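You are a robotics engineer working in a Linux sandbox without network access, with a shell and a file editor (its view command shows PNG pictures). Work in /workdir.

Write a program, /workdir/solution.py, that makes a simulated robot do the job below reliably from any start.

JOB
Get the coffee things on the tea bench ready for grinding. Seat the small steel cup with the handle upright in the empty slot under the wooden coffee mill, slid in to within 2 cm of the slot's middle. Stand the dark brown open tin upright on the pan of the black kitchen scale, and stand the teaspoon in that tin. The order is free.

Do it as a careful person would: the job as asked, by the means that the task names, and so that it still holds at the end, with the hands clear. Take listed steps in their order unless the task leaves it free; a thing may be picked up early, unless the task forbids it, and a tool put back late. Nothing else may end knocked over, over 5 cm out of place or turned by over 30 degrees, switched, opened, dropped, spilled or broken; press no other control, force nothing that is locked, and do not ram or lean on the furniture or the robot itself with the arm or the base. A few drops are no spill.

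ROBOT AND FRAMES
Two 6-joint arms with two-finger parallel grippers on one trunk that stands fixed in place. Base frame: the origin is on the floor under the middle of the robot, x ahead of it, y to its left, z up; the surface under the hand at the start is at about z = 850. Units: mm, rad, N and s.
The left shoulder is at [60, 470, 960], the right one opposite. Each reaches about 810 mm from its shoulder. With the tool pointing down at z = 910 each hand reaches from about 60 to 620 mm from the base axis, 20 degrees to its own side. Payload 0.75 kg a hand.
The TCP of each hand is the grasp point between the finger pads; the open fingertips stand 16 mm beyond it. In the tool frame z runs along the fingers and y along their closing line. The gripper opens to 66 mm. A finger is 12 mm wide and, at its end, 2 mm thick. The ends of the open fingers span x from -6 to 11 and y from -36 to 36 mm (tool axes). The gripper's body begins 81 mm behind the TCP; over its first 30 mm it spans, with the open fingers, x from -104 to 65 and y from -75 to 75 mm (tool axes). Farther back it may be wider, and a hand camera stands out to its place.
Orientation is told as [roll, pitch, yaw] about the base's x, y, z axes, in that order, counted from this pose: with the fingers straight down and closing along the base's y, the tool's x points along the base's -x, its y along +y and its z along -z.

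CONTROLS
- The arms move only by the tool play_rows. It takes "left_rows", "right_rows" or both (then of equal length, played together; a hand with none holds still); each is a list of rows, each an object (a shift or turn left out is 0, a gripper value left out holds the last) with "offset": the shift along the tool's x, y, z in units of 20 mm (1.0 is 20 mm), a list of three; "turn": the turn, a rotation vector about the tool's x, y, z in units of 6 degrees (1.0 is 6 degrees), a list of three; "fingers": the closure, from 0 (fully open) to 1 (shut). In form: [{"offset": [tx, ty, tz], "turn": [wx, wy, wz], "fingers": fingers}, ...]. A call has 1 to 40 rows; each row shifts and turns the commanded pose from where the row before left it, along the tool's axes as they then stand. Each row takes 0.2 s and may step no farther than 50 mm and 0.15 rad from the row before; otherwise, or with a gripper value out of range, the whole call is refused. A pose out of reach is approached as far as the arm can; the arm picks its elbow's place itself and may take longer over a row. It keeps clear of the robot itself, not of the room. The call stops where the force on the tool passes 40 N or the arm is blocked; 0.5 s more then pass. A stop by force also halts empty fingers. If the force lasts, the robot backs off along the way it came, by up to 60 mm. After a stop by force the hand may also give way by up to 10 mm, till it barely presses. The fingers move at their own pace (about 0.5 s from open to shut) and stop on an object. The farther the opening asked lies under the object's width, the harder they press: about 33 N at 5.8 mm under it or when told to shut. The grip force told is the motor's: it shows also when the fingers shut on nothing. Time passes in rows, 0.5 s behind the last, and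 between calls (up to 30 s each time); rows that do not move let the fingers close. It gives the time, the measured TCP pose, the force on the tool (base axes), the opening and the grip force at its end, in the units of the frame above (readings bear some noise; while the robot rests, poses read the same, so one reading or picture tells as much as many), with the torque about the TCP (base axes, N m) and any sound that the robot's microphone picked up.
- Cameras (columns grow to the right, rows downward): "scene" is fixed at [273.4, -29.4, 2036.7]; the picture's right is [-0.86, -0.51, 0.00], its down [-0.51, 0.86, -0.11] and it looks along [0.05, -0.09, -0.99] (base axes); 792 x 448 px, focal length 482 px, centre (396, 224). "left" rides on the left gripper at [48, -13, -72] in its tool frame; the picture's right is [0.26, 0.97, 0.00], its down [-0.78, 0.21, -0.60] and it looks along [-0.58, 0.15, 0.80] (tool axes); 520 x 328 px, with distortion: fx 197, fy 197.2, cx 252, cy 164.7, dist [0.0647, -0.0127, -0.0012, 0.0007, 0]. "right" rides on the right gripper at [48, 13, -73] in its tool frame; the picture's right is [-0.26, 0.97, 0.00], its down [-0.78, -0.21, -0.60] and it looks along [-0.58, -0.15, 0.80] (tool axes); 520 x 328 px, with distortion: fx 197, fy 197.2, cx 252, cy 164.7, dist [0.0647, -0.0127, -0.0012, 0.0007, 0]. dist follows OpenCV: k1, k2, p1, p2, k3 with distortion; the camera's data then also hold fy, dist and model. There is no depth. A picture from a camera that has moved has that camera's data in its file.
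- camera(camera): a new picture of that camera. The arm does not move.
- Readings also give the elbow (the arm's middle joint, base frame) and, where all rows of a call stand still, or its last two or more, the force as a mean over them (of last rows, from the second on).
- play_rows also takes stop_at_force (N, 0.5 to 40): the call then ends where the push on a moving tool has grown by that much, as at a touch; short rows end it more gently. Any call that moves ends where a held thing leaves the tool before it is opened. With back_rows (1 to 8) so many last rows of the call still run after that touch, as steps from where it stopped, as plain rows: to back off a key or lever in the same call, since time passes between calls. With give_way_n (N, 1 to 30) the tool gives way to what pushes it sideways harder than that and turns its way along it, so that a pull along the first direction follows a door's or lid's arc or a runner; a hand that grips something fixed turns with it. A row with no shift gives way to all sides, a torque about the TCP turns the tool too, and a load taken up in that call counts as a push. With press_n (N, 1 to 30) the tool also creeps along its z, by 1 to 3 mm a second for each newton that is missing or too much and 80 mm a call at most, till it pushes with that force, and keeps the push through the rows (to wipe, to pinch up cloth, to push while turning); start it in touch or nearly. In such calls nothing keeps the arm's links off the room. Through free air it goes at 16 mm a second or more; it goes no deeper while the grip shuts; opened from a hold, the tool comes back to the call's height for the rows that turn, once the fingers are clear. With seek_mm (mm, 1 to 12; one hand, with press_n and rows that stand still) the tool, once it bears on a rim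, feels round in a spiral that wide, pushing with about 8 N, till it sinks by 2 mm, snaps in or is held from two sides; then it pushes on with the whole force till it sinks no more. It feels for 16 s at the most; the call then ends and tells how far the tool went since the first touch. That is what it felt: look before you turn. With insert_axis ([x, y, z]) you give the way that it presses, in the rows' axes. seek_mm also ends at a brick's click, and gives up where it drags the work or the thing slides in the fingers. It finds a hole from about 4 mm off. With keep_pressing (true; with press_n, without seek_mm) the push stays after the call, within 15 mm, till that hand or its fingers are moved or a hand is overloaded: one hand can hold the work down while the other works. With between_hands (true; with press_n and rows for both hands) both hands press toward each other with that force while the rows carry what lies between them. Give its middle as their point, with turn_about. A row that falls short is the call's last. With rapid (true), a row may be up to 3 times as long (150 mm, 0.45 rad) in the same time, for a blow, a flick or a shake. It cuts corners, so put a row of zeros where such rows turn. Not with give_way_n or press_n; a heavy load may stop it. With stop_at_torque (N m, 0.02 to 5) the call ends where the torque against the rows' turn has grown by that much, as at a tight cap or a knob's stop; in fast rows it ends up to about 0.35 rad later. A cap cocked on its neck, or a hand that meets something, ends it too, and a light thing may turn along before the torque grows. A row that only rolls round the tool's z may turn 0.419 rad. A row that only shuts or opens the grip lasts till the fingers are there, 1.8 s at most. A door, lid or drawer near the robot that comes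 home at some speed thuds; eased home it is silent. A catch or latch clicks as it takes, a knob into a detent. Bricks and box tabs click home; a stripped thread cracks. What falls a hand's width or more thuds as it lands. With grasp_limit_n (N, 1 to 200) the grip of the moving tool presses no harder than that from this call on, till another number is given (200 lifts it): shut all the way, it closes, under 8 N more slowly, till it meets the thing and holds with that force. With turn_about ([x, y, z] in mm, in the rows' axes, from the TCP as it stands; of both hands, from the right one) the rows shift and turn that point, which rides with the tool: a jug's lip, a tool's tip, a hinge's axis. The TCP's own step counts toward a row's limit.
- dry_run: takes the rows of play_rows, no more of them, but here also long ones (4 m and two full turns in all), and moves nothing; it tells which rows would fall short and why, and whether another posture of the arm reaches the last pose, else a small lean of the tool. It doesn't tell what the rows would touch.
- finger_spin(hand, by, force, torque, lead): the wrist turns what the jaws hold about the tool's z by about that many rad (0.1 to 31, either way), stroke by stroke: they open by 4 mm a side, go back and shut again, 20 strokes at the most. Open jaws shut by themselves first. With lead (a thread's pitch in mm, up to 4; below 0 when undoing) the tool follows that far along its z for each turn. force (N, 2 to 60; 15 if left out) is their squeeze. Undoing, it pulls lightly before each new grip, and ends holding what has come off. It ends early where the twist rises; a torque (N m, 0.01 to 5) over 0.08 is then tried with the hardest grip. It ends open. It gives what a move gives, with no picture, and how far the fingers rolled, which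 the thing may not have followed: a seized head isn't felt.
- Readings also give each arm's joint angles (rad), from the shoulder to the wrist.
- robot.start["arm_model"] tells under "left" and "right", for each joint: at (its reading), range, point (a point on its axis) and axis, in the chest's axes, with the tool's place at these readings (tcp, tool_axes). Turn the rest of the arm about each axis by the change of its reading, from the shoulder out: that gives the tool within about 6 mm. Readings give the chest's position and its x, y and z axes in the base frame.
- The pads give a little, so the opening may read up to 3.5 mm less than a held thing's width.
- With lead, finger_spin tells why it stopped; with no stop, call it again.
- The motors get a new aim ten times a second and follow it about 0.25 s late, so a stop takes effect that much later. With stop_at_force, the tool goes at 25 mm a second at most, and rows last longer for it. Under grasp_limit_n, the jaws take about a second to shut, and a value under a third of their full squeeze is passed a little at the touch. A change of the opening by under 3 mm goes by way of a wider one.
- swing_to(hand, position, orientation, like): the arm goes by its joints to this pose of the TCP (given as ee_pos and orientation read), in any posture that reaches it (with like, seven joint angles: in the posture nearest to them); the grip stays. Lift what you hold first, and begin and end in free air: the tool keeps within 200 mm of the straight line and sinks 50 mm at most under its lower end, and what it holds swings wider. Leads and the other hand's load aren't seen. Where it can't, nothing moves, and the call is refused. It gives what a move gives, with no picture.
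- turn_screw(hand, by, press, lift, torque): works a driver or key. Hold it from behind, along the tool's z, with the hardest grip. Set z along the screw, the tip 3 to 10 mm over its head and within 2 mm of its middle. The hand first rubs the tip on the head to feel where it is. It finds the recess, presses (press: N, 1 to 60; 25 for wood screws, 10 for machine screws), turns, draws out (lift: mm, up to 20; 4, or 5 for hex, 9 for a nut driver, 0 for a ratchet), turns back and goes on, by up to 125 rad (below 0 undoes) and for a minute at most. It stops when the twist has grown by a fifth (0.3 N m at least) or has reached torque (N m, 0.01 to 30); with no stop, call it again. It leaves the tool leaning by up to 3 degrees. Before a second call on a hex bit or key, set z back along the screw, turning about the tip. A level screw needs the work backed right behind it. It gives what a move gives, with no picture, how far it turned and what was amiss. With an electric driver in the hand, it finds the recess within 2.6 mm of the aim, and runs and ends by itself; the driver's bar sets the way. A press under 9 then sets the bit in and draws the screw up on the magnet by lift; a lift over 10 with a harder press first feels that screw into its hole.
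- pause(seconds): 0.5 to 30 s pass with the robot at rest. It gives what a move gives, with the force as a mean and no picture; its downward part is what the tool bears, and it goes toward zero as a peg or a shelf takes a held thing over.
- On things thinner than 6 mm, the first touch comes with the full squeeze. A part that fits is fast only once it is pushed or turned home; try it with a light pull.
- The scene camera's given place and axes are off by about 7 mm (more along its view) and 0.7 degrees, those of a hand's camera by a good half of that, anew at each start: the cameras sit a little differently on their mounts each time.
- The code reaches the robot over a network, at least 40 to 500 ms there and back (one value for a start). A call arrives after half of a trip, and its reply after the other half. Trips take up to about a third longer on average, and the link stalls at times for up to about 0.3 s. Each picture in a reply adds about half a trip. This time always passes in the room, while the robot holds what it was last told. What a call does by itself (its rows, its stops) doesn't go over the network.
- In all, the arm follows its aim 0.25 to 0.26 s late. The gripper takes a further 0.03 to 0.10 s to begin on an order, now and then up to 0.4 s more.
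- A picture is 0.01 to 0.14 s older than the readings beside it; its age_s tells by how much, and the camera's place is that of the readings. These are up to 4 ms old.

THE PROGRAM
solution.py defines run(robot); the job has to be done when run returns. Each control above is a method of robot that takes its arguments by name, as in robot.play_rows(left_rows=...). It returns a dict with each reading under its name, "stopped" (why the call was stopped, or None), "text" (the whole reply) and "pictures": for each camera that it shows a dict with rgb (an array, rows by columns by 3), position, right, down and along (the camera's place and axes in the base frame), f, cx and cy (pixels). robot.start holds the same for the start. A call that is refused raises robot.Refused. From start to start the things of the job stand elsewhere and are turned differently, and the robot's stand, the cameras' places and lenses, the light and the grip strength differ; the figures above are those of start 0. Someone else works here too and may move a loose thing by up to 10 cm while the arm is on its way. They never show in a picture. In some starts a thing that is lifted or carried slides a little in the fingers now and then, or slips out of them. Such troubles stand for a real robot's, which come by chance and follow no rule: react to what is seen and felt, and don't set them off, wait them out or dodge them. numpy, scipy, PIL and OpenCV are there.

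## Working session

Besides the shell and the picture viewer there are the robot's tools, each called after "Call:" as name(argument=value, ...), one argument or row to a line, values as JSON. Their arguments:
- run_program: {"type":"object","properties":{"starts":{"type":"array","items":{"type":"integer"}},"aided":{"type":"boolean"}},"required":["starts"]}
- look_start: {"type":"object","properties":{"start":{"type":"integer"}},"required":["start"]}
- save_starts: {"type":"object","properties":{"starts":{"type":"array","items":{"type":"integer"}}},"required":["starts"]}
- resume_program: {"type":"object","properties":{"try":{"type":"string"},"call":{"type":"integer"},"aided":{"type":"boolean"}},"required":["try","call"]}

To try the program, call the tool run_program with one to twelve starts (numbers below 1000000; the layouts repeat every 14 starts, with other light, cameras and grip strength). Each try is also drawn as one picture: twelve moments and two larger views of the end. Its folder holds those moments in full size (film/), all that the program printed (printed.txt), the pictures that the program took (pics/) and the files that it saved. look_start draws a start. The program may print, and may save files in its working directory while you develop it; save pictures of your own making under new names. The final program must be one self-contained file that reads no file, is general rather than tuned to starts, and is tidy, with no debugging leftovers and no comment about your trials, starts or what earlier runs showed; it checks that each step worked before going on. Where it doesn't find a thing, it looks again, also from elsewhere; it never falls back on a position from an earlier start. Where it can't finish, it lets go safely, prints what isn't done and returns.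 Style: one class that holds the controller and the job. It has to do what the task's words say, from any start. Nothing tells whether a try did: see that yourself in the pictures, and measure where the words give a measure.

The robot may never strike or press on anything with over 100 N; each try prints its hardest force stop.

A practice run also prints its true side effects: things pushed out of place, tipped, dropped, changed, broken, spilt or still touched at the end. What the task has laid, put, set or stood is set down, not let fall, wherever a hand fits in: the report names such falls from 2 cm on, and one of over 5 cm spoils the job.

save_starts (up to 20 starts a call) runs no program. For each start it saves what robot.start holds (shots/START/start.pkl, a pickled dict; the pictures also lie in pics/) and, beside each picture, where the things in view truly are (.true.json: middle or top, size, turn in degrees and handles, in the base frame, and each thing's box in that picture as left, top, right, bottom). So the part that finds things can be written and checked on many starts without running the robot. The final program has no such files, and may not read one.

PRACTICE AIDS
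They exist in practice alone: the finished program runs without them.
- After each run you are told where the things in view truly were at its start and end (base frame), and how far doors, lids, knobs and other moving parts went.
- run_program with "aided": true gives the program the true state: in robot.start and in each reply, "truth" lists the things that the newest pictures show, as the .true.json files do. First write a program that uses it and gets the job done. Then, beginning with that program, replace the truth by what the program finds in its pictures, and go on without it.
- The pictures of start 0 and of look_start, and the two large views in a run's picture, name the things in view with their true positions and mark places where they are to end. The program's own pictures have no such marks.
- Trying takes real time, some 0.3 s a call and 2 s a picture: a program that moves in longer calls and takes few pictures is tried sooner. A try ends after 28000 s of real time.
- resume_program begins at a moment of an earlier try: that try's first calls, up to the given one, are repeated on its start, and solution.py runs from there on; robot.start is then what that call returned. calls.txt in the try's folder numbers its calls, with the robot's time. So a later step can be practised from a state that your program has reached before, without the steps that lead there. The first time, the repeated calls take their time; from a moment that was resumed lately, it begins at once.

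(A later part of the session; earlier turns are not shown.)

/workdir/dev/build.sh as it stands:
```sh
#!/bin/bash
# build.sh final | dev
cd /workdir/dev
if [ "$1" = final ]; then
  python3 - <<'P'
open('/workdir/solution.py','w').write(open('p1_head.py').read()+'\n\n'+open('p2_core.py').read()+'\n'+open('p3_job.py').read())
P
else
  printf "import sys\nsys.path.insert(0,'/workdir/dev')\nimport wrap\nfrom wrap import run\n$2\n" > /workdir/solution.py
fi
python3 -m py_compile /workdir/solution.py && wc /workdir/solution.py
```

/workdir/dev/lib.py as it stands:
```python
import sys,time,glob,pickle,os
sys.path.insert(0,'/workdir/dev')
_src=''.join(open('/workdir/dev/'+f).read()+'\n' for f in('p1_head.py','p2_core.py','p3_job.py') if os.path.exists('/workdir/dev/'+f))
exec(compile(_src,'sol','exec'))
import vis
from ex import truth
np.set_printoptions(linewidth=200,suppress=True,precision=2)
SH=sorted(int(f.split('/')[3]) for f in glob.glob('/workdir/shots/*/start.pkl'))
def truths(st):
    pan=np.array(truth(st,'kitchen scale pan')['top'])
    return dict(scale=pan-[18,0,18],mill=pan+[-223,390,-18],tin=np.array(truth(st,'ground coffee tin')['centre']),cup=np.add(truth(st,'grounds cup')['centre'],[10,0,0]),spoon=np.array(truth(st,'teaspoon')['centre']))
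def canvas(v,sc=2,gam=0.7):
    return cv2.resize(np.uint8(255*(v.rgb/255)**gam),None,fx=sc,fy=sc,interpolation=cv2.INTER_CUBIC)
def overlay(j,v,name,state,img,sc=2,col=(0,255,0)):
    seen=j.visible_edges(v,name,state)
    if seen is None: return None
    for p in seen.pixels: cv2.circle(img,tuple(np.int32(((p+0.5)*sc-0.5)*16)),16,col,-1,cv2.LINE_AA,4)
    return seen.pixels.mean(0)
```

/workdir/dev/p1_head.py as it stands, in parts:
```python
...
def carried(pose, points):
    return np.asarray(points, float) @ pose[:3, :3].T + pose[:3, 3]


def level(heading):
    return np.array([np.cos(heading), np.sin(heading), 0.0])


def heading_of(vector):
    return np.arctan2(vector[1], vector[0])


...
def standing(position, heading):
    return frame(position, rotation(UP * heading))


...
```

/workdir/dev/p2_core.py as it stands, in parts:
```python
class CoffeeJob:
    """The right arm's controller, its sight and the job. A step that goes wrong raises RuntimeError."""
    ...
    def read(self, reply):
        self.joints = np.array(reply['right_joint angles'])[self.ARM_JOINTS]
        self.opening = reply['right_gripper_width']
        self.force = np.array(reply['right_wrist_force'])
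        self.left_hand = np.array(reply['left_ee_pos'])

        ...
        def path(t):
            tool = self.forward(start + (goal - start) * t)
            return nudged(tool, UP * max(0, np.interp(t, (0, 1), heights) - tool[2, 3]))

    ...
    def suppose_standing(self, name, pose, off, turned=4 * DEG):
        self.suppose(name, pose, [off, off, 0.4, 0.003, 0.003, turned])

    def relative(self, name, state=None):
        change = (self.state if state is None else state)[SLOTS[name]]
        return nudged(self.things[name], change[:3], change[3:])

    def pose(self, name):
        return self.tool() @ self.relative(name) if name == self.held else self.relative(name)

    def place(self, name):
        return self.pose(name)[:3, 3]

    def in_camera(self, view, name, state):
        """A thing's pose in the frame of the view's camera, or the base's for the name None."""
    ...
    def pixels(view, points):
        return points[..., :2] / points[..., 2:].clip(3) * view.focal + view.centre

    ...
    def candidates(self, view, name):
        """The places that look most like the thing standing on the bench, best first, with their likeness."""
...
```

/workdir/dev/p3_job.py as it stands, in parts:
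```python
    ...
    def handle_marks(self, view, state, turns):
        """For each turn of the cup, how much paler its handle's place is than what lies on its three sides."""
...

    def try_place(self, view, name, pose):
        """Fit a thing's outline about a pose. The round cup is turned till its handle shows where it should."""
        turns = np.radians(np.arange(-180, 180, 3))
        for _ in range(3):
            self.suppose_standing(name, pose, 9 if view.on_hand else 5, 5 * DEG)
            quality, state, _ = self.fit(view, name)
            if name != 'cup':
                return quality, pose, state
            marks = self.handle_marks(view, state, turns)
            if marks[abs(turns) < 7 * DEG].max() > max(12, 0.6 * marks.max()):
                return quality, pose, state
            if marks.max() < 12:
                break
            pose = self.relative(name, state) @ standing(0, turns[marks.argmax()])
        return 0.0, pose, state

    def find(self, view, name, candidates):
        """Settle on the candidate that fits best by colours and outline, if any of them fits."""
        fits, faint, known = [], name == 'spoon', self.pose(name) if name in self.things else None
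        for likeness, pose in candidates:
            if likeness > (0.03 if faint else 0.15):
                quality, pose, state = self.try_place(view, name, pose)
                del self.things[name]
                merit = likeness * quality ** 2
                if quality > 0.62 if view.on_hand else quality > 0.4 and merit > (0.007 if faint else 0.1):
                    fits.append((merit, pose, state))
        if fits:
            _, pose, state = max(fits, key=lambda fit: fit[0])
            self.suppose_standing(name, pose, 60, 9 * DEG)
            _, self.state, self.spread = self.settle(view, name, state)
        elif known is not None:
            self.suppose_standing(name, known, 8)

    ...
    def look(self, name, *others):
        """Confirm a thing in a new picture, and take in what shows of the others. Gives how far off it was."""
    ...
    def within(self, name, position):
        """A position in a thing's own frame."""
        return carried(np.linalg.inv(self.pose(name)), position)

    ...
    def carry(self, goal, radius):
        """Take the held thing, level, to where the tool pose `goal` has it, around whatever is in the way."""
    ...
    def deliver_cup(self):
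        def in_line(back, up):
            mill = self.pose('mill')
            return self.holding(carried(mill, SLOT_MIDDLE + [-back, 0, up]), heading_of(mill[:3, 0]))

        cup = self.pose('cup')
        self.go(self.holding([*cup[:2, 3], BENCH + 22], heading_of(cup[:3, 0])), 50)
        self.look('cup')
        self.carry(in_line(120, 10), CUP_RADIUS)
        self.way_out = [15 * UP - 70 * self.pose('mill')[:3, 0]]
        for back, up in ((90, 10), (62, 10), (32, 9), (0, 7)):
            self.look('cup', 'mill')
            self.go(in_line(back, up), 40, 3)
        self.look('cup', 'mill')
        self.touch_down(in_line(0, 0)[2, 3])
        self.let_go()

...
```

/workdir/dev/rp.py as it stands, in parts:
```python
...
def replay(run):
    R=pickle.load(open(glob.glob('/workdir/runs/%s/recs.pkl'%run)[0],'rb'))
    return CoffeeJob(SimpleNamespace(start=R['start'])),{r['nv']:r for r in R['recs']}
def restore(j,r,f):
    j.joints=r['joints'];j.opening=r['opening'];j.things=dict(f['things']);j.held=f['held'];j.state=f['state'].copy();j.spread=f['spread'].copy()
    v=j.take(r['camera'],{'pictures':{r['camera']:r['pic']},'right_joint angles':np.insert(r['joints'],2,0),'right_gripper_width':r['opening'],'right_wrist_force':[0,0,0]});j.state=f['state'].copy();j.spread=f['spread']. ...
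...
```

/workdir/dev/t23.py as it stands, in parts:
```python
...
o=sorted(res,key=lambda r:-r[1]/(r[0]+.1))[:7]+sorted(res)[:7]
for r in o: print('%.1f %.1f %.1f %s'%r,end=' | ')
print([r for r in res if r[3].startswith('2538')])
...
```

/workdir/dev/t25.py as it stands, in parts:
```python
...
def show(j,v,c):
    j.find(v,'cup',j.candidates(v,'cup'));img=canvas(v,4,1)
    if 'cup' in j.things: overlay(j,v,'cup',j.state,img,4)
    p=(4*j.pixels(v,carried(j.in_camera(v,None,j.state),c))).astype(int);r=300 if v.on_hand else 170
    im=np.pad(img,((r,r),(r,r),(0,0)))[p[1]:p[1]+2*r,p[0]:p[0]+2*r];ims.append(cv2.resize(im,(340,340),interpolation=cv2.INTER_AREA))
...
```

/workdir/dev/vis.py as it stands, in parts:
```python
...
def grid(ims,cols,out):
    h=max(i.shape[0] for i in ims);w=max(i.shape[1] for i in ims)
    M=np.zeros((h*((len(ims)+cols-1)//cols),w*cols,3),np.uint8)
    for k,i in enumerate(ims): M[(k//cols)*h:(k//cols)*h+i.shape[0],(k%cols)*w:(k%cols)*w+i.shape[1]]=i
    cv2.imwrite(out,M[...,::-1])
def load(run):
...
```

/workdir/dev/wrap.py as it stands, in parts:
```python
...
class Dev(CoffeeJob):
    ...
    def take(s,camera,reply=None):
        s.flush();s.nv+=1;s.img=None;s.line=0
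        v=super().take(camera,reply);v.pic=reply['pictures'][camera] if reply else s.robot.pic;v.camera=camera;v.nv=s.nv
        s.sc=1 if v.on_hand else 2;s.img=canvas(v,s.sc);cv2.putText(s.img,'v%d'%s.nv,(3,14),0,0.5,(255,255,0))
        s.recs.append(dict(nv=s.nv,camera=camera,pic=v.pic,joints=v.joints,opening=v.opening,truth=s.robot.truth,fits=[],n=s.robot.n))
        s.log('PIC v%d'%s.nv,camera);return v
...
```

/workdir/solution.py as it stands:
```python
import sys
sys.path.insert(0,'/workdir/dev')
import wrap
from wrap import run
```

View /tmp/a.png

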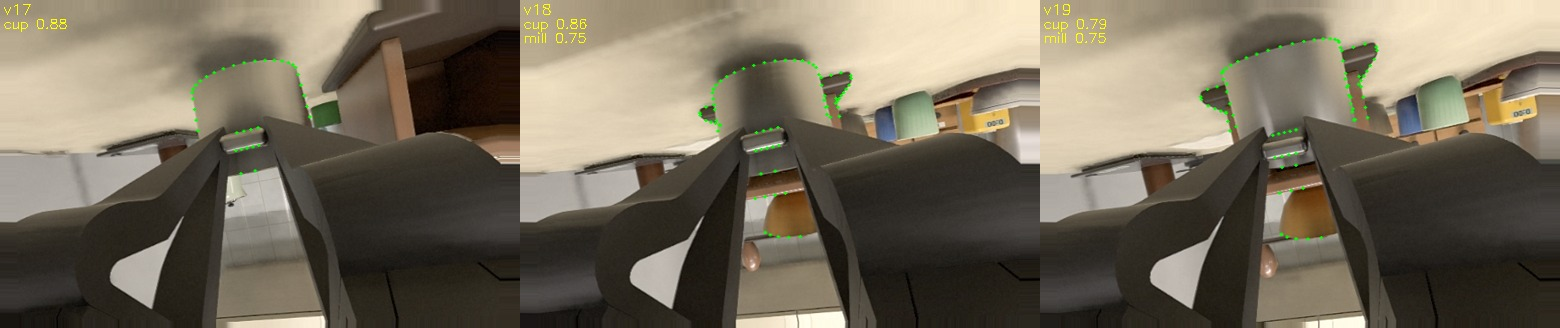

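```bash
cd /workdir/dev; python3 - <<'P'
s=open('p3_job.py').read()
old='''        self.carry(in_line(120, 10), CUP_RADIUS)
        self.way_out = [15 * UP - 70 * self.pose('mill')[:3, 0]]
        for back, up in ((90, 10), (62, 10), (32, 9), (0, 7)):
            self.look('cup', 'mill')
            self.go(in_line(back, up), 40, 3)
'''
new='''        self.carry(in_line(120, 13), CUP_RADIUS)
        self.way_out = [15 * UP - 70 * self.pose('mill')[:3, 0]]
        for back, up in ((90, 13), (62, 12), (32, 10), (0, 7)):
            self.look('cup', 'mill')
            # It is brought into line before it goes on, so that its foot cannot catch on the mill's base.
            self.go(in_line((SLOT_MIDDLE - self.within('mill', self.place('cup')))[0], up), 40, 4, tries=2)
            self.go(in_line(back, up), 40, 3)
'''
assert old in s;open('p3_job.py','w').write(s.replace(old,new))
P
grep -n -B12 -A1 'recover' /workdir/runs/029_start212/dev.txt | cut -c1-150; grep -n -A22 'recover' /workdir/runs/029_start212/dev.txt | grep -E 'find|see' | cut -c1-150;  grep -n -B8 -A3 'recover' /workdir/runs/029_start220/dev.txt | cut -c1-150; grep -E 'find cup' /workdir/runs/029_start220/dev.txt | cut -c1-100
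python3 - <<'P'
import pickle,numpy as np
for run,a,b in (('029_start212',10,22),('029_start220',15,27)):
  d=pickle.load(open('/workdir/runs/%s/recs.pkl'%run,'rb'));print(run);last=None
  for r in d['recs'][a:b]:
    T={t['name']:t for t in r['truth'] or []}
    c=T.get('grounds cup');x=c and (c['centre'],c['tilt'],c['foot_top_z'],c.get('yaw',c.get('turn')))
    if x!=last: print(r['nv'],x)
    last=x
P
```

```text
65-60 fingers 46 -> 46.0 grip 0.0
66-62 go [277 70 1125] calls 2 err [0.9 -0.6 -0.1] [-0.4 -0.1 -0.1] F [1 16 1] w 46.0 t 104 q45 [-1.07 1.53]
67-64 go [517 -311 1125] calls 1 err [-2.4 -2.4 0.0] [0.2 0.2 -0.2] F [-23 -1 -13] w 46.0 t 112 q45 [0.69 1.75]
68-65 go [517 -311 977] calls 1 err [3.1 -1.0 5.3] [0.4 -0.5 0.2] F [5 -0 8] w 46.0 t 114 q45 [0.63 1.60]
69-66 PIC v13 right
70-66   see cup  q 0.73 OK slack 2.5 moved 4.7 at [466 -213 850] hd 131 tilt 0.1 dq [-0.7 0.3 -0.2 -0.1 -2.0 -1.0] [0.73]
71-67 go [513 -291 932] calls 1 err [-0.0 1.9 0.9] [-0.6 -0.2 0.1] F [-3 1 3] w 46.0 t 117 q45 [0.94 1.62]
72-68 PIC v14 right
73-68   see cup  q 0.68 OK slack 10 moved 1.6 at [466 -214 850] hd 127 tilt 0.1 dq [-0.6 0.3 -0.3 -0.2 -1.9 -1.1] [0.68 0.68]
74-70 go [500 -273 909] calls 2 err [0.1 -0.2 -1.2] [0.0 -0.1 -0.4] F [17 0 -6] w 46.0 t 121 q45 [1.00 1.46]
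75-71 PIC v15 right
76-71   see cup  q 0.74 OK slack 10 moved 1.0 at [465 -213 850] hd 149 tilt 0.1 dq [-0.6 0.3 -0.2 0.1 -1.8 -0.8] [0.64 0.74]
77:71 == recover cup
78-71 == let_go
85-77   find cup True [466 -213 850] hd 140 like [0.43 0.27 0.23 0.21 0.21 0.18] q [0.74 0.75 0.33 0.32 0.33 0.37 0.34 0.44 0.51 0.50 0.48 0.45 0.43]
89-82   find cup True [465 -212 850] hd -0 like [1.00] q [0.68 0.70]
93-86   see mill  q 0.92 OK slack 2.5 moved 2.8 at [426 68 850] hd -0 tilt 0.0 dq [-0.7 -0.2 -0.3 -0.3 -2.1 -1.3] [0.92]
96-88   see mill  q 0.89 OK slack 2.5 moved 0.3 at [426 67 850] hd -1 tilt 0.0 dq [-0.6 0.0 -0.4 -0.6 -1.9 -1.1] [0.89]
81-65 fingers 0 -> 19.2 grip 33.1
82-66 == deliver_cup
83-68 go [284 -67 920] calls 2 err [0.3 -0.9 -0.3] [0.3 0.1 -0.2] F [1 3 -8] w 20.2 t 108 q45 [-1.11 1.15]
84-69 PIC v17 right
85-69   see cup held q 0.67 OK slack 10 moved 22.3 at [334 -69 851] hd -2 tilt 1.7 dq [-0.4 0.1 0.1 -3.7 -0.2 1.1] [0.43 0.67]
86-69 == carry
87-70 STOP stopped in row 1 (right hand): the held thing left the tool; the commanded pose is now the measured one [-0 -3 1]
88-70 go [244 -36 931] calls 1 err [40.0 -30.6 -9.7] [0.6 0.7 -0.2] F [-0 -3 1] w 0.0 t 110 q45 [-1.11 1.16]
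89:70 == recover cup
90-70 == let_go
91-71 fingers 36 -> 36.0 grip 0.1
92-73 go [284 -67 991] calls 2 err [-0.2 -0.7 0.9] [-0.1 0.1 0.0] F [0 4 -6] w 36.0 t 115 q45 [-1.03 1.24]
--
108-87 fingers 46 -> 46.1 grip 0.0
109-89 go [269 68 1125] calls 2 err [-1.1 0.7 -1.5] [-0.3 -0.1 0.2] F [-1 4 -6] w 46.1 t 153 q45 [-1.02 1.50]
110-92 go [226 -67 977] calls 2 err [0.3 -2.1 -3.4] [-0.4 0.4 -0.1] F [-3 -13 -2] w 46.1 t 159 q45 [-0.61 1.24]
111-93 PIC v22 right
112-93   see cup  q 0.81 OK slack 2.5 moved 7.2 at [335 -71 850] hd -4 tilt 0.0 dq [-0.3 0.2 0.3 -3.3 -0.1 1.0] [0.81]
113-95 go [242 -63 932] calls 2 err [0.0 0.5 -0.1] [0.1 -0.1 0.1] F [1 0 4] w 46.1 t 163 q45 [-1.02 1.29]
114-96 PIC v23 right
115-96   see cup  q 0.49 no slack 10 moved 31.3 at [335 -71 850] hd -4 tilt 0.0 dq [-0.3 0.2 0.3 -3.3 -0.1 1.0] [0.37 0.49]
116:96 == recover cup
117-96 == let_go
118-97 fingers 46.1 -> 46.1 grip 0.0
119-99 go [242 -64 1001] calls 2 err [-1.8 0.4 2.2] [-0.0 0.1 0.3] F [-1 1 -8] w 46.1 t 168 q45 [-0.98 1.40]
2   find cup True [346 -72 850] hd 2 like [0.77 0.31 0.30 0.29 0.29 0.26] q [0.70 0.43 0.42 0.36 0.3
76   find cup True [338 -69 850] hd 1 like [0.77 0.30 0.29 0.28 0.27 0.26] q [0.67 0.47 0.43 0.46 0.
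80   find cup True [342 -73 850] hd -2 like [1.00] q [0.73]
103   find cup True [322 -149 850] hd -0 like [0.72 0.34 0.29 0.27 0.25 0.25] q [0.73 0.47 0.41 0.46
029_start212
11 ([440.0, -207.0, 878.0], 0, [850.0, 905.0], -90.0)
029_start220
16 ([319.0, -65.0, 878.0], 0, [850.0, 905.0], -90.0)
17 ([318.0, -65.0, 878.0], 1, [850.0, 907.0], -90.0)
18 ([318.0, -65.0, 878.0], 0, [850.0, 905.0], -90.0)
23 ([304.0, -142.0, 878.0], 0, [850.0, 905.0], -91.0)
```

```bash
cd /workdir/dev; grep -E 'PIC.*scene|find cup' /workdir/runs/029_start212/dev.txt | cut -c1-170; cat > t29.py <<'P'
from rp import *
j,R=replay('029_start212');ims=[]
for nv,r in R.items():
    for f in r.get('finds',[]):
        if f['name']!='cup' or r['camera']!='scene': continue
        v=restore(j,r,f);c=j.candidates(v,'cup');print(nv,[(round(l,2),np.int32(p[:2,3]).tolist(),round(np.degrees(heading_of(p[:3,0])))) for l,p in c[:2]])
        j.suppose_standing('cup',c[0][1],5,5*DEG);q,state,_=j.fit(v,'cup');turns=np.radians(np.arange(-180,180,3));m=j.handle_marks(v,state,turns)
        h=np.degrees(heading_of(j.relative('cup',state)[:3,0]));print(q,h,[(int((np.degrees(t)+h+180)%360-180),int(x)) for t,x in zip(turns,m) if x>8])
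        px=j.pixels(v,carried(j.in_camera(v,'cup',state),[0,0,40]));x,y=np.int32(px);ims.append(cv2.resize(np.uint8(255*(v.rgb[y-45:y+45,x-60:x+60]/255)**.8),None,fx=5,fy=5,interpolation=cv2.INTER_CUBIC))
vis.grid(ims,2,'/tmp/a.png')
P
OMP_NUM_THREADS=1 python3 t29.py
```

```text
2 PIC v2 scene
2   find cup True [465 -225 850] hd 129 like [0.44 0.26 0.22 0.22 0.21 0.20] q [0.71 0.34 0.33 0.32 0.38 0.39 0.42 0.44 0.50]
77 PIC v16 scene
77   find cup True [466 -213 850] hd 140 like [0.43 0.27 0.23 0.21 0.21 0.18] q [0.74 0.75 0.33 0.32 0.33 0.37 0.34 0.44 0.51 0.50 0.48 0.45 0.43]
82   find cup True [465 -212 850] hd -0 like [1.00] q [0.68 0.70]
2 [(0.44, [465, -207], 120), (0.26, [702, -482], 70)]
0.7129633628637928 128.97570946900916 [(-15, 9), (-12, 16), (-9, 11), (-6, 23), (-3, 33), (0, 36), (2, 30), (5, 17), (11, 11), (113, 8), (116, 10), (119, 14), (122, 15), (125, 15), (128, 13), (131, 33), (134, 38), (137, 40), (140, 39), (143, 36), (146, 32), (149, 26), (152, 18), (155, 8)]
16 [(0.43, [467, -195], 120), (0.27, [710, -465], 60)]
0.7329034943995987 129.56676235250515 [(-14, 9), (-11, 14), (-8, 12), (-5, 25), (-2, 33), (0, 36), (3, 28), (6, 15), (12, 10), (114, 9), (117, 11), (120, 13), (123, 15), (126, 15), (129, 15), (132, 33), (135, 38), (138, 39), (141, 39), (144, 37), (147, 32), (150, 26), (153, 17), (156, 9)]
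```

View /tmp/a.png

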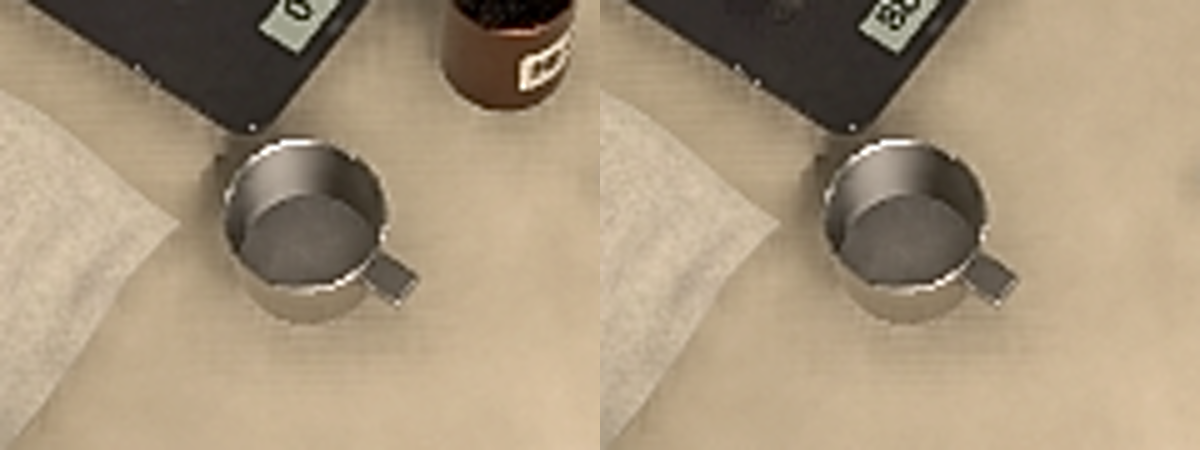

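```bash
cd /workdir/dev; cat t24.py; cat t25.py | head -30
```

```text
# whole cup search on shots and recorded views
from rp import *
from multiprocessing import Pool
cv2.setNumThreads(1)
def test(tag,j,v,pos,hd):
    oc=j.candidates;ot=j.try_place;C=[];F=[]
    j.candidates=lambda *a:(C.extend(oc(*a)),C)[1];j.try_place=lambda *a:(F.append(ot(*a)),F[-1])[1]
    j.find(v,'cup',j.candidates(v,'cup'));del j.candidates,j.try_place
    M=sorted([c[0]*f[0]**2 for c,f in zip(C,F)]+[0,0])[::-1]
    if 'cup' not in j.things: return tag,v.on_hand,-1,0,M[0],M[1]
    return tag,v.on_hand,np.linalg.norm(j.place('cup')[:2]-pos[:2]),abs((np.degrees(heading_of(j.pose('cup')[:3,0]))-hd+180)%360-180),M[0],M[1]
def shot(s):
    st=vis.shot(s);j=CoffeeJob(SimpleNamespace(start=st));v=j.take('scene',st);T=truths(st)
    for n in('scale','mill','tin'): j.find(v,n,j.candidates(v,n))
    return [test('s%d'%s,j,v,T['cup']+j.place('mill')-T['mill'],0)]
def rec(run):
    j,R=replay(run);out=[];T=None
    for nv,r in R.items():
        T=[t for t in r['truth'] or [] if t.get('name')=='grounds cup'] or T
        for f in r.get('finds',[]):
            if f['name']=='cup' and T and T[0]['centre'][2]<885:
                v=restore(j,r,f);hd=T[0]['yaw']+90;pos=np.array(T[0]['centre'])+10*level(hd*DEG)
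                out.append(test(run[1:3]+'_'+run[9:]+':%d'%nv,j,v,pos,hd))
    return out
with Pool(2) as p:
    A=sum(p.map(rec,[os.path.basename(d) for g in('025','023','022','013','016') for d in glob.glob('/workdir/runs/%s*'%g) if os.path.exists(d+'/recs.pkl')],1)+p.map(shot,SH,1),[])
pickle.dump(A,open('/tmp/A.pkl','wb'))
for hand in(False,True):
    B=[a for a in A if a[1]==hand];G=[a for a in B if 0<=a[2]<50 and a[3]<10]
    print('hand' if hand else 'scene',len(B),'good',len(G),'merit',np.percentile([a[4] for a in G],[0,10,50]),'second/first',np.percentile([a[5]/a[4] for a in G],[50,90,100]),'hd',max(a[3] for a in G))
    print(' wrong',['%s %.0f %.0f %.2f'%(a[0],*a[2:5]) for a in B if a not in G and a[2]>=0]);print(' none',[a[0] for a in B if a[2]<0][:50])
from rp import *
ims=[]
def show(j,v,c):
    j.find(v,'cup',j.candidates(v,'cup'));img=canvas(v,4,1)
    if 'cup' in j.things: overlay(j,v,'cup',j.state,img,4)
    p=(4*j.pixels(v,carried(j.in_camera(v,None,j.state),c))).astype(int);r=300 if v.on_hand else 170
    im=np.pad(img,((r,r),(r,r),(0,0)))[p[1]:p[1]+2*r,p[0]:p[0]+2*r];ims.append(cv2.resize(im,(340,340),interpolation=cv2.INTER_AREA))
st=vis.shot(134);j=CoffeeJob(SimpleNamespace(start=st));v=j.take('scene',st)
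for n in('scale','mill','tin'): j.find(v,n,j.candidates(v,n))
show(j,v,truths(st)['cup'])
for run,nv,c in(('025_start38',59,[264,-42,880]),('023_start7',24,[428,-63,880])):
    j,R=replay(run);r=R[nv];v=restore(j,r,[f for f in r['finds'] if f['name']=='cup'][0]);show(j,v,c)
vis.grid(ims,3,'/tmp/a.png')
```

```bash
cd /workdir/dev; cat > t30.py <<'P'
# rival headings of the cup: marks and fit quality of each
from rp import *
from multiprocessing import Pool
cv2.setNumThreads(1)
def test(tag,j,v,pos,hd):
    C=[c for c in j.candidates(v,'cup') if np.linalg.norm(c[1][:2,3]-pos[:2])<50]
    if not C: return []
    def fitted(pose):
        j.suppose_standing('cup',pose,9 if v.on_hand else 5,5*DEG);q,state,_=j.fit(v,'cup');return q,state
    q,state=fitted(C[0][1]);turns=np.radians(np.arange(-180,180,3));m=j.handle_marks(v,state,turns);P=j.relative('cup',state);out=[]
    err=lambda p:(np.degrees(heading_of(p[:3,0]))-hd+180)%360-180
    for _ in range(4):
        k=m.argmax()
        if m[k]<6: break
        mk=m[k];q2,s2=fitted(P@standing(0,turns[k]));m2=j.handle_marks(v,s2,turns)[abs(turns)<7*DEG].max()
        out.append((round(err(j.relative('cup',s2))),round(mk),round(m2),round(q2,3)))
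        m[abs((turns-turns[k]+np.pi)%(2*np.pi)-np.pi)<25*DEG]=0
    return [(tag,v.on_hand,round(C[0][0],2),round(err(P)),round(q,3),out)]
def shot(s):
    st=vis.shot(s);j=CoffeeJob(SimpleNamespace(start=st));v=j.take('scene',st);T=truths(st)
    for n in('scale','mill','tin'): j.find(v,n,j.candidates(v,n))
    return test('s%d'%s,j,v,T['cup']+j.place('mill')-T['mill'],0)
def rec(run):
    j,R=replay(run);out=[];T=None
    for nv,r in R.items():
        T=[t for t in r['truth'] or [] if t.get('name')=='grounds cup'] or T
        for f in r.get('finds',[]):
            if f['name']=='cup' and T and T[0]['centre'][2]<885:
                v=restore(j,r,f);j.things.pop('cup',None);hd=T[0]['yaw']+90;pos=np.array(T[0]['centre'])+10*level(hd*DEG)
                out+=test(run[1:3]+'_'+run[9:]+':%d'%nv,j,v,pos,hd)
    return out
with Pool(2) as p:
    A=sum(p.map(rec,[os.path.basename(d) for g in('02[2-9]','013','016') for d in glob.glob('/workdir/runs/%s*'%g) if os.path.exists(d+'/recs.pkl')],1)+p.map(shot,SH,1),[])
pickle.dump(A,open('/tmp/B.pkl','wb'));print(len(A))
P
export OMP_NUM_THREADS=1 OPENBLAS_NUM_THREADS=1; time python3 t30.py; python3 - <<'P'
import pickle,numpy as np
A=pickle.load(open('/tmp/B.pkl','rb'))
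for hand in (False,True):
    B=[a for a in A if a[1]==hand and (not hand or a[4]>0.5)];print('hand',hand,len(B),'template wrong',sum(abs(a[3])>12 for a in B))
    for nm,f in (('mark',lambda h:h[1]),('mark2',lambda h:h[2]),('q',lambda h:h[3]),('q+.002m',lambda h:h[3]+.002*min(h[2],50)),('q+.004m',lambda h:h[3]+.004*min(h[2],40))):
        W=[a[0] for a in B if not a[5] or abs(max(a[5],key=f)[0])>12];print(' ',nm,len(W),W[:14])
    for a in B:
        if not a[5] or abs(max(a[5],key=lambda h:h[3]+.002*min(h[2],50))[0])>12 or abs(a[5][0][0])>12: print('    ',a)
P
```

```text
192
hand False 153 template wrong 3
  mark 3 ['29_212:2', '29_212:16', 's134']
  mark2 5 ['29_212:2', '29_212:16', '13_2:2', 's2', 's134']
  q 6 ['13_3:2', 's3', 's103', 's110', 's134', 's156']
  q+.002m 1 ['s134']
  q+.004m 2 ['s2', 's134']
     ('29_212:2', False, 0.44, 129, np.float64(0.713), [(140, 40, 40, np.float64(0.74)), (1, 37, 36, np.float64(0.791)), (111, 7, 11, np.float64(0.718))])
     ('29_212:16', False, 0.43, 112, np.float64(0.738), [(140, 42, 40, np.float64(0.749)), (0, 36, 36, np.float64(0.79)), (111, 8, 11, np.float64(0.74))])
     ('s134', False, 0.32, 111, np.float64(0.476), [(135, 46, -3, np.float64(0.631)), (20, 23, 20, np.float64(0.488)), (-72, 20, 20, np.float64(0.358)), (-120, 20, -1, np.float64(0.608))])
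hand True 36 template wrong 24
  mark 26 ['22_4:4', '22_4:7', '22_4:19', '22_4:26', '22_4:32', '22_4:33', '22_4:38', '22_4:39', '22_4:45', '22_4:46', '22_4:63', '22_4:64', '22_4:71', '22_4:72']
  mark2 26 ['22_4:4', '22_4:7', '22_4:19', '22_4:26', '22_4:32', '22_4:33', '22_4:38', '22_4:39', '22_4:45', '22_4:46', '22_4:63', '22_4:64', '22_4:71', '22_4:72']
  q 26 ['22_4:4', '22_4:7', '22_4:19', '22_4:26', '22_4:32', '22_4:33', '22_4:38', '22_4:39', '22_4:45', '22_4:46', '22_4:63', '22_4:64', '22_4:71', '22_4:72']
  q+.002m 24 ['22_4:4', '22_4:7', '22_4:19', '22_4:26', '22_4:32', '22_4:33', '22_4:38', '22_4:39', '22_4:45', '22_4:46', '22_4:63', '22_4:64', '22_4:71', '22_4:72']
  q+.004m 25 ['22_4:4', '22_4:7', '22_4:19', '22_4:26', '22_4:32', '22_4:33', '22_4:38', '22_4:39', '22_4:45', '22_4:46', '22_4:63', '22_4:64', '22_4:71', '22_4:72']
     ('22_4:4', True, 0.27, 85, np.float64(0.535), [])
     ('22_4:7', True, 0.22, 75, np.float64(0.531), [])
     ('22_4:19', True, 0.25, 112, np.float64(0.616), [])
     ('22_4:26', True, 0.22, 118, np.float64(0.655), [])
     ('22_4:32', True, 0.2, 83, np.float64(0.532), [])
     ('22_4:33', True, 0.21, 119, np.float64(0.656), [])
     ('22_4:38', True, 0.18, 80, np.float64(0.525), [])
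     ('22_4:39', True, 0.23, 116, np.float64(0.743), [])
     ('22_4:45', True, 0.28, 97, np.float64(0.585), [])
     ('22_4:46', True, 0.24, 104, np.float64(0.74), [])
     ('22_4:63', True, 0.19, 78, np.float64(0.511), [])
     ('22_4:64', True, 0.26, 108, np.float64(0.682), [])
     ('22_4:71', True, 0.27, 96, np.float64(0.532), [])
     ('22_4:72', True, 0.23, 113, np.float64(0.684), [])
     ('22_4:77', True, 0.27, 91, np.float64(0.541), [])
     ('22_4:78', True, 0.25, 104, np.float64(0.678), [])
     ('22_4:85', True, 0.29, 86, np.float64(0.53), [])
     ('22_4:86', True, 0.24, 118, np.float64(0.734), [])
     ('25_38:39', True, 0.1, 98, np.float64(0.645), [])
     ('25_38:63', True, 0.06, 116, np.float64(0.576), [])
     ('25_38:67', True, 0.16, 98, np.float64(0.748), [])
     ('25_38:80', True, 0.12, 98, np.float64(0.687), [])
     ('23_7:23', True, 0.41, -2, np.float64(0.759), [(-149, 39, 39, np.float64(0.651)), (-2, 33, 33, np.float64(0.761)), (-177, 16, 4, np.float64(0.457))])
     ('23_7:24', True, 0.26, 90, np.float64(0.591), [(-120, 48, 50, np.float64(0.609)), (-147, 25, 22, np.float64(0.623)), (-90, 20, 20, np.float64(0.657))])
     ('23_7:27', True, 0.36, 0, np.float64(0.726), [(173, 30, 30, np.float64(0.713)), (0, 25, 25, np.float64(0.726)), (-106, 12, 13, np.float64(0.672)), (46, 7, 7, np.float64(0.631))])
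     ('23_4:15', True, 0.13, 82, np.float64(0.559), [])
real	5m25.756s
user	9m54.400s
sys	0m32.659s
```

```bash
cd /workdir/dev; python3 - <<'P'
s=open('p3_job.py').read()
a=s.index("    def try_place(");b=s.index("    def find(")
new='''    def try_place(self, view, name, pose):
        """Fit a thing's outline about a pose. The round cup is tried at each turn where a handle seems to show."""
        def fitted(guess):
            self.suppose_standing(name, guess, 9 if view.on_hand else 5, 5 * DEG)
            quality, state, _ = self.fit(view, name)
            return quality, guess, state

        fit = fitted(pose)
        if name != 'cup':
            return fit
        turns, rivals = np.radians(np.arange(-180, 180, 3)), [(0.0, (0.0, *fit[1:]))]
        pose, marks = self.relative(name, fit[2]), self.handle_marks(view, fit[2], turns)
        for _ in range(3):
            if marks.max() < 12:
                break
            turn = turns[marks.argmax()]
            marks[np.cos(turns - turn) > 0.9] = 0
            fit = fitted(pose @ standing(0, turn))
            mark = self.handle_marks(view, fit[2], turns[abs(turns) < 7 * DEG]).max()
            if mark > 12:
                rivals.append((fit[0] + 0.002 * min(mark, 50), fit))
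        return max(rivals, key=lambda rival: rival[0])[1]

'''
open('p3_job.py','w').write(s[:a]+new+s[b:])
s=open('t24.py').read().replace("('025','023','022','013','016')","('02[2-9]','013','016')");open('t24.py','w').write(s)
P
export OMP_NUM_THREADS=1 OPENBLAS_NUM_THREADS=1; time timeout 570 python3 t24.py | cut -c1-600
```

```text
real	9m40.184s
user	0m0.328s
sys	0m0.093s
```

```bash
cd /workdir/dev; pkill -f t24.py; export OMP_NUM_THREADS=1 OPENBLAS_NUM_THREADS=1; cat > t31.py <<'P'
from rp import *
st=vis.shot(3);j=CoffeeJob(SimpleNamespace(start=st));v=j.take('scene',st)
for n in LOOKS:
    t=time.time();c=j.candidates(v,n);t1=time.time();j.find(v,n,c);print(n,'%.1f %.1f'%(t1-t,time.time()-t1),[round(x[0],2) for x in c])
P
python3 t31.py
```

```text
scale 0.3 0.6 [0.86, 0.51, 0.3, 0.26, 0.24, 0.22]
mill 0.3 0.8 [0.93, 0.45, 0.34, 0.32, 0.23, 0.22]
tin 0.6 0.7 [0.83, 0.32, 0.26, 0.21, 0.21, 0.2]
cup 1.3 2.4 [0.64, 0.36, 0.35, 0.28, 0.28, 0.27]
spoon 5.9 0.2 [0.26, 0.06, 0.01, 0.0, 0.0, 0.0]
```

```bash
cd /workdir/dev; export OMP_NUM_THREADS=1 OPENBLAS_NUM_THREADS=1; python3 t24.py > /tmp/t24.txt 2>&1; cut -c1-700 /tmp/t24.txt
```

```text
scene 153 good 152 merit [0.14 0.19 0.31] second/first [0.2  0.5  0.69] hd 4.229801642739773
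 wrong []
 none ['s134']
hand 73 good 11 merit [0.19 0.23 0.38] second/first [0.15 0.37 0.39] hd 1.8570191943603334
 wrong ['23_7:23 6 145 0.19', '23_7:24 7 118 0.12']
 none ['22_4:4', '22_4:7', '22_4:18', '22_4:19', '22_4:20', '22_4:21', '22_4:22', '22_4:25', '22_4:26', '22_4:27', '22_4:28', '22_4:29', '22_4:32', '22_4:33', '22_4:34', '22_4:35', '22_4:36', '22_4:38', '22_4:39', '22_4:45', '22_4:46', '22_4:63', '22_4:64', '22_4:71', '22_4:72', '22_4:73', '22_4:74', '22_4:75', '22_4:77', '22_4:78', '22_4:85', '22_4:86', '25_38:33', '25_38:34', '25_38:35', '25_38:36', '25_38:37', '25_38:38', '25_38:39', '25_38:61', '25_38:62', '25_38:63', '25_38:64', '25_38:65', '25_38:66', '25_38:67', '25_38:74', '25_38:75', '25_38:76', '25_38:77']
```

```bash
cd /workdir/dev; cat > t32.py <<'P'
from rp import *
j,R=replay('023_start7');ims=[]
for nv in (23,24,27):
    r=R[nv];v=restore(j,r,[f for f in r['finds'] if f['name']=='cup'][0]);of=j.fit;L=[]
    j.fit=lambda *a:(x:=of(*a),L.append((round(x[0],2),np.int32(j.relative('cup',x[1])[:2,3]).tolist(),round(np.degrees(heading_of(j.relative('cup',x[1])[:3,0]))))))[0]
    c=j.candidates(v,'cup');j.find(v,'cup',c);del j.fit;print(nv,[round(x[0],2) for x in c],[l for l in L if l[0]>0.55]);img=canvas(v,3,0.8)
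    if 'cup' in j.things: overlay(j,v,'cup',j.state,img,3)
    p=(3*j.pixels(v,carried(j.in_camera(v,None,j.state),[428,-63,880]))).astype(int);r=220
    ims.append(np.pad(img,((r,r),(r,r),(0,0)))[p[1]:p[1]+2*r,p[0]:p[0]+2*r])
vis.grid(ims,3,'/tmp/a.png')
P
OMP_NUM_THREADS=1 python3 t32.py
```

```text
23 [0.41, 0.32, 0.16, 0.12, 0.09, 0.07] [(np.float64(0.77), [437, -66], -2), (np.float64(0.66), [435, -68], -146), (np.float64(0.76), [436, -66], -2)]
24 [0.37, 0.33, 0.26, 0.2, 0.17, 0.15] [(np.float64(0.6), [444, -41], 87), (np.float64(0.62), [443, -43], -119), (np.float64(0.62), [435, -58], -147), (np.float64(0.65), [446, -40], -92)]
27 [0.36, 0.15, 0.11, 0.1, 0.08, 0.07] [(np.float64(0.74), [439, -60], 0), (np.float64(0.72), [435, -63], 176), (np.float64(0.73), [437, -61], 0), (np.float64(0.67), [435, -63], -106)]
```

View /tmp/a.png

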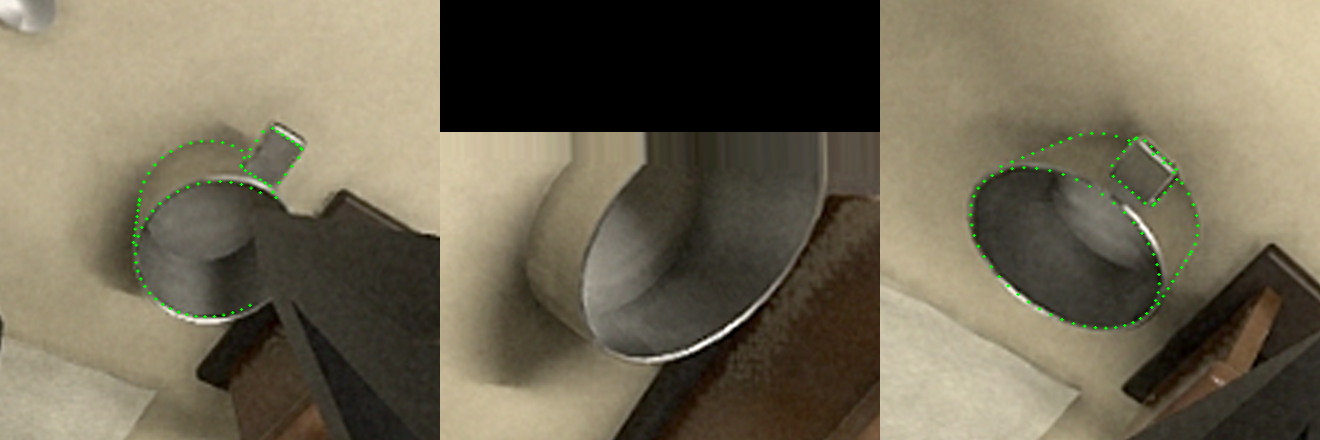

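```bash
cd /workdir/dev; ./build.sh dev
```

```text
 5  9 79 /workdir/solution.py
```

Call:
run_program(
  starts=[223,212],
  aided=true,
)

```text
start 223: the program ran to its end; ended at 553 s after 367 calls; force stops 0; side effects: none; picture: runs/030_start223/film.png
truly, at the start (base frame, mm): grounds cup middle [378.0, -89.0, 878.0], turned -90.0 degrees; ground coffee tin middle [491.0, -242.0, 892.0], turned -160.0 degrees; kitchen scale pan top [683.0, -320.0, 868.0], turned -90.0 degrees; teaspoon middle [475.0, -414.0, 852.0], turned -17.0 degrees; guest cup middle [625.0, 470.0, 882.0], turned -90.0 degrees; tea cup middle [610.0, 310.0, 889.0], turned -90.0 degrees; guest cup middle [625.0, 610.0, 882.0], turned -90.0 degrees; kitchen scale tare button middle [579.0, -375.0, 869.0], slid to -0.0 (shut 0.0, open 2.0); coffee mill crank middle [460.0, 8.0, 1036.0], turned to -0.0 degrees (shut 0.0, open 360.0); serving tray middle [685.0, 540.0, 859.0], turned -90.0 degrees; tea cup middle [710.0, 310.0, 889.0], turned -90.0 degrees; wooden saucer middle [735.0, 470.0, 863.0], turned -90.0 degrees; wooden saucer middle [735.0, 610.0, 863.0], turned -90.0 degrees; matcha bowl middle [630.0, 170.0, 885.0], turned -90.0 degrees
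truly, at the end (base frame, mm): grounds cup middle [449.0, 72.0, 890.0], turned -89.0 degrees; coffee mill cup bay top [455.0, 70.0, 862.0], turned -90.0 degrees; ground coffee tin middle [691.0, -325.0, 910.0], turned -175.0 degrees; teaspoon middle [707.0, -322.0, 927.0], turned -169.0 degrees; coffee mill crank middle [460.0, 8.0, 1036.0], turned to 0.0 degrees (shut 0.0, open 360.0); guest cup middle [625.0, 470.0, 882.0], turned -90.0 degrees; coffee mill middle [460.0, 70.0, 927.0], turned -90.0 degrees; tea cup middle [610.0, 310.0, 889.0], turned -90.0 degrees; guest cup middle [625.0, 610.0, 882.0], turned -90.0 degrees; serving tray middle [685.0, 540.0, 859.0], turned -90.0 degrees; tea cup middle [710.0, 310.0, 889.0], turned -90.0 degrees; wooden saucer middle [735.0, 470.0, 863.0], turned -90.0 degrees; bamboo whisk middle [610.0, 55.0, 903.0], turned -90.0 degrees; wooden saucer middle [735.0, 610.0, 863.0], turned -90.0 degrees; matcha bowl middle [630.0, 170.0, 885.0], turned -90.0 degrees
truly, parts that move: kitchen scale tare button slides from 0 (shut) to 2 (open) mm: -0 at the start, -0 to -0 on the way, -0 at the end; coffee mill crank turns from 0 (shut) to 360 (open) degrees: -0 at the start, -0 to -0 on the way, 0 at the end; green tea button slides from 0 (shut) to 3 (open) mm: -0 at the start, -0 to -0 on the way, -0 at the end; kettle switch turns from 0 (shut) to 14 (open) degrees: 0 at the start, 0 to 0 on the way, 0 at the end; kettle lid turns from 0 (shut) to 82 (open) degrees: -0 at the start, -0 to -0 on the way, -0 at the end; tea chest top drawer slides from 0 (shut) to 416 (open) mm: 0 at the start, 0 to 0 on the way, 0 at the end
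With the cup, the cup has turned too far in the fingers.
With the cup, the cup has turned too far in the fingers.
With the cup, it slipped out of the fingers.
The coffee things are ready.

start 212: the program ran to its end; ended at 307 s after 179 calls; force stops 0; side effects: none; picture: runs/030_start212/film.png
truly, at the start (base frame, mm): grounds cup middle [440.0, -207.0, 878.0], turned -90.0 degrees; ground coffee tin middle [435.0, -358.0, 892.0], turned 15.0 degrees; kitchen scale pan top [633.0, -320.0, 868.0], turned -90.0 degrees; teaspoon middle [336.0, -384.0, 852.0], turned 81.0 degrees; kitchen scale tare button middle [529.0, -375.0, 869.0], slid to -0.0 (shut 0.0, open 2.0); guest cup middle [575.0, 470.0, 882.0], turned -90.0 degrees; tea cup middle [560.0, 310.0, 889.0], turned -90.0 degrees; kitchen scale middle [615.0, -320.0, 859.0], turned -90.0 degrees; guest cup middle [575.0, 610.0, 882.0], turned -90.0 degrees; coffee mill crank middle [410.0, 8.0, 1036.0], turned to -0.0 degrees (shut 0.0, open 360.0)
truly, at the end (base frame, mm): grounds cup middle [399.0, 71.0, 890.0], turned -90.0 degrees; coffee mill cup bay top [405.0, 70.0, 862.0], turned -90.0 degrees; ground coffee tin middle [636.0, -324.0, 910.0], turned 12.0 degrees; teaspoon middle [653.0, -320.0, 928.0], turned -166.0 degrees; coffee mill crank middle [410.0, 8.0, 1036.0], turned to -0.0 degrees (shut 0.0, open 360.0); coffee mill middle [410.0, 70.0, 927.0], turned -90.0 degrees; guest cup middle [575.0, 470.0, 882.0], turned -90.0 degrees; tea cup middle [560.0, 310.0, 889.0], turned -90.0 degrees; bamboo whisk middle [560.0, 55.0, 903.0], turned -90.0 degrees; guest cup middle [575.0, 610.0, 882.0], turned -90.0 degrees
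truly, parts that move: kitchen scale tare button slides from 0 (shut) to 2 (open) mm: -0 at the start, -0 to -0 on the way, -0 at the end; coffee mill crank turns from 0 (shut) to 360 (open) degrees: -0 at the start, -0 to -0 on the way, -0 at the end; green tea button slides from 0 (shut) to 3 (open) mm: -0 at the start, -0 to -0 on the way, -0 at the end; kettle switch turns from 0 (shut) to 14 (open) degrees: 0 at the start, 0 to 0 on the way, 0 at the end; tea chest top drawer slides from 0 (shut) to 416 (open) mm: 0 at the start, 0 to 0 on the way, 0 at the end; kettle lid turns from 0 (shut) to 82 (open) degrees: -0 at the start, -0 to -0 on the way, -0 at the end
The coffee things are ready.
```

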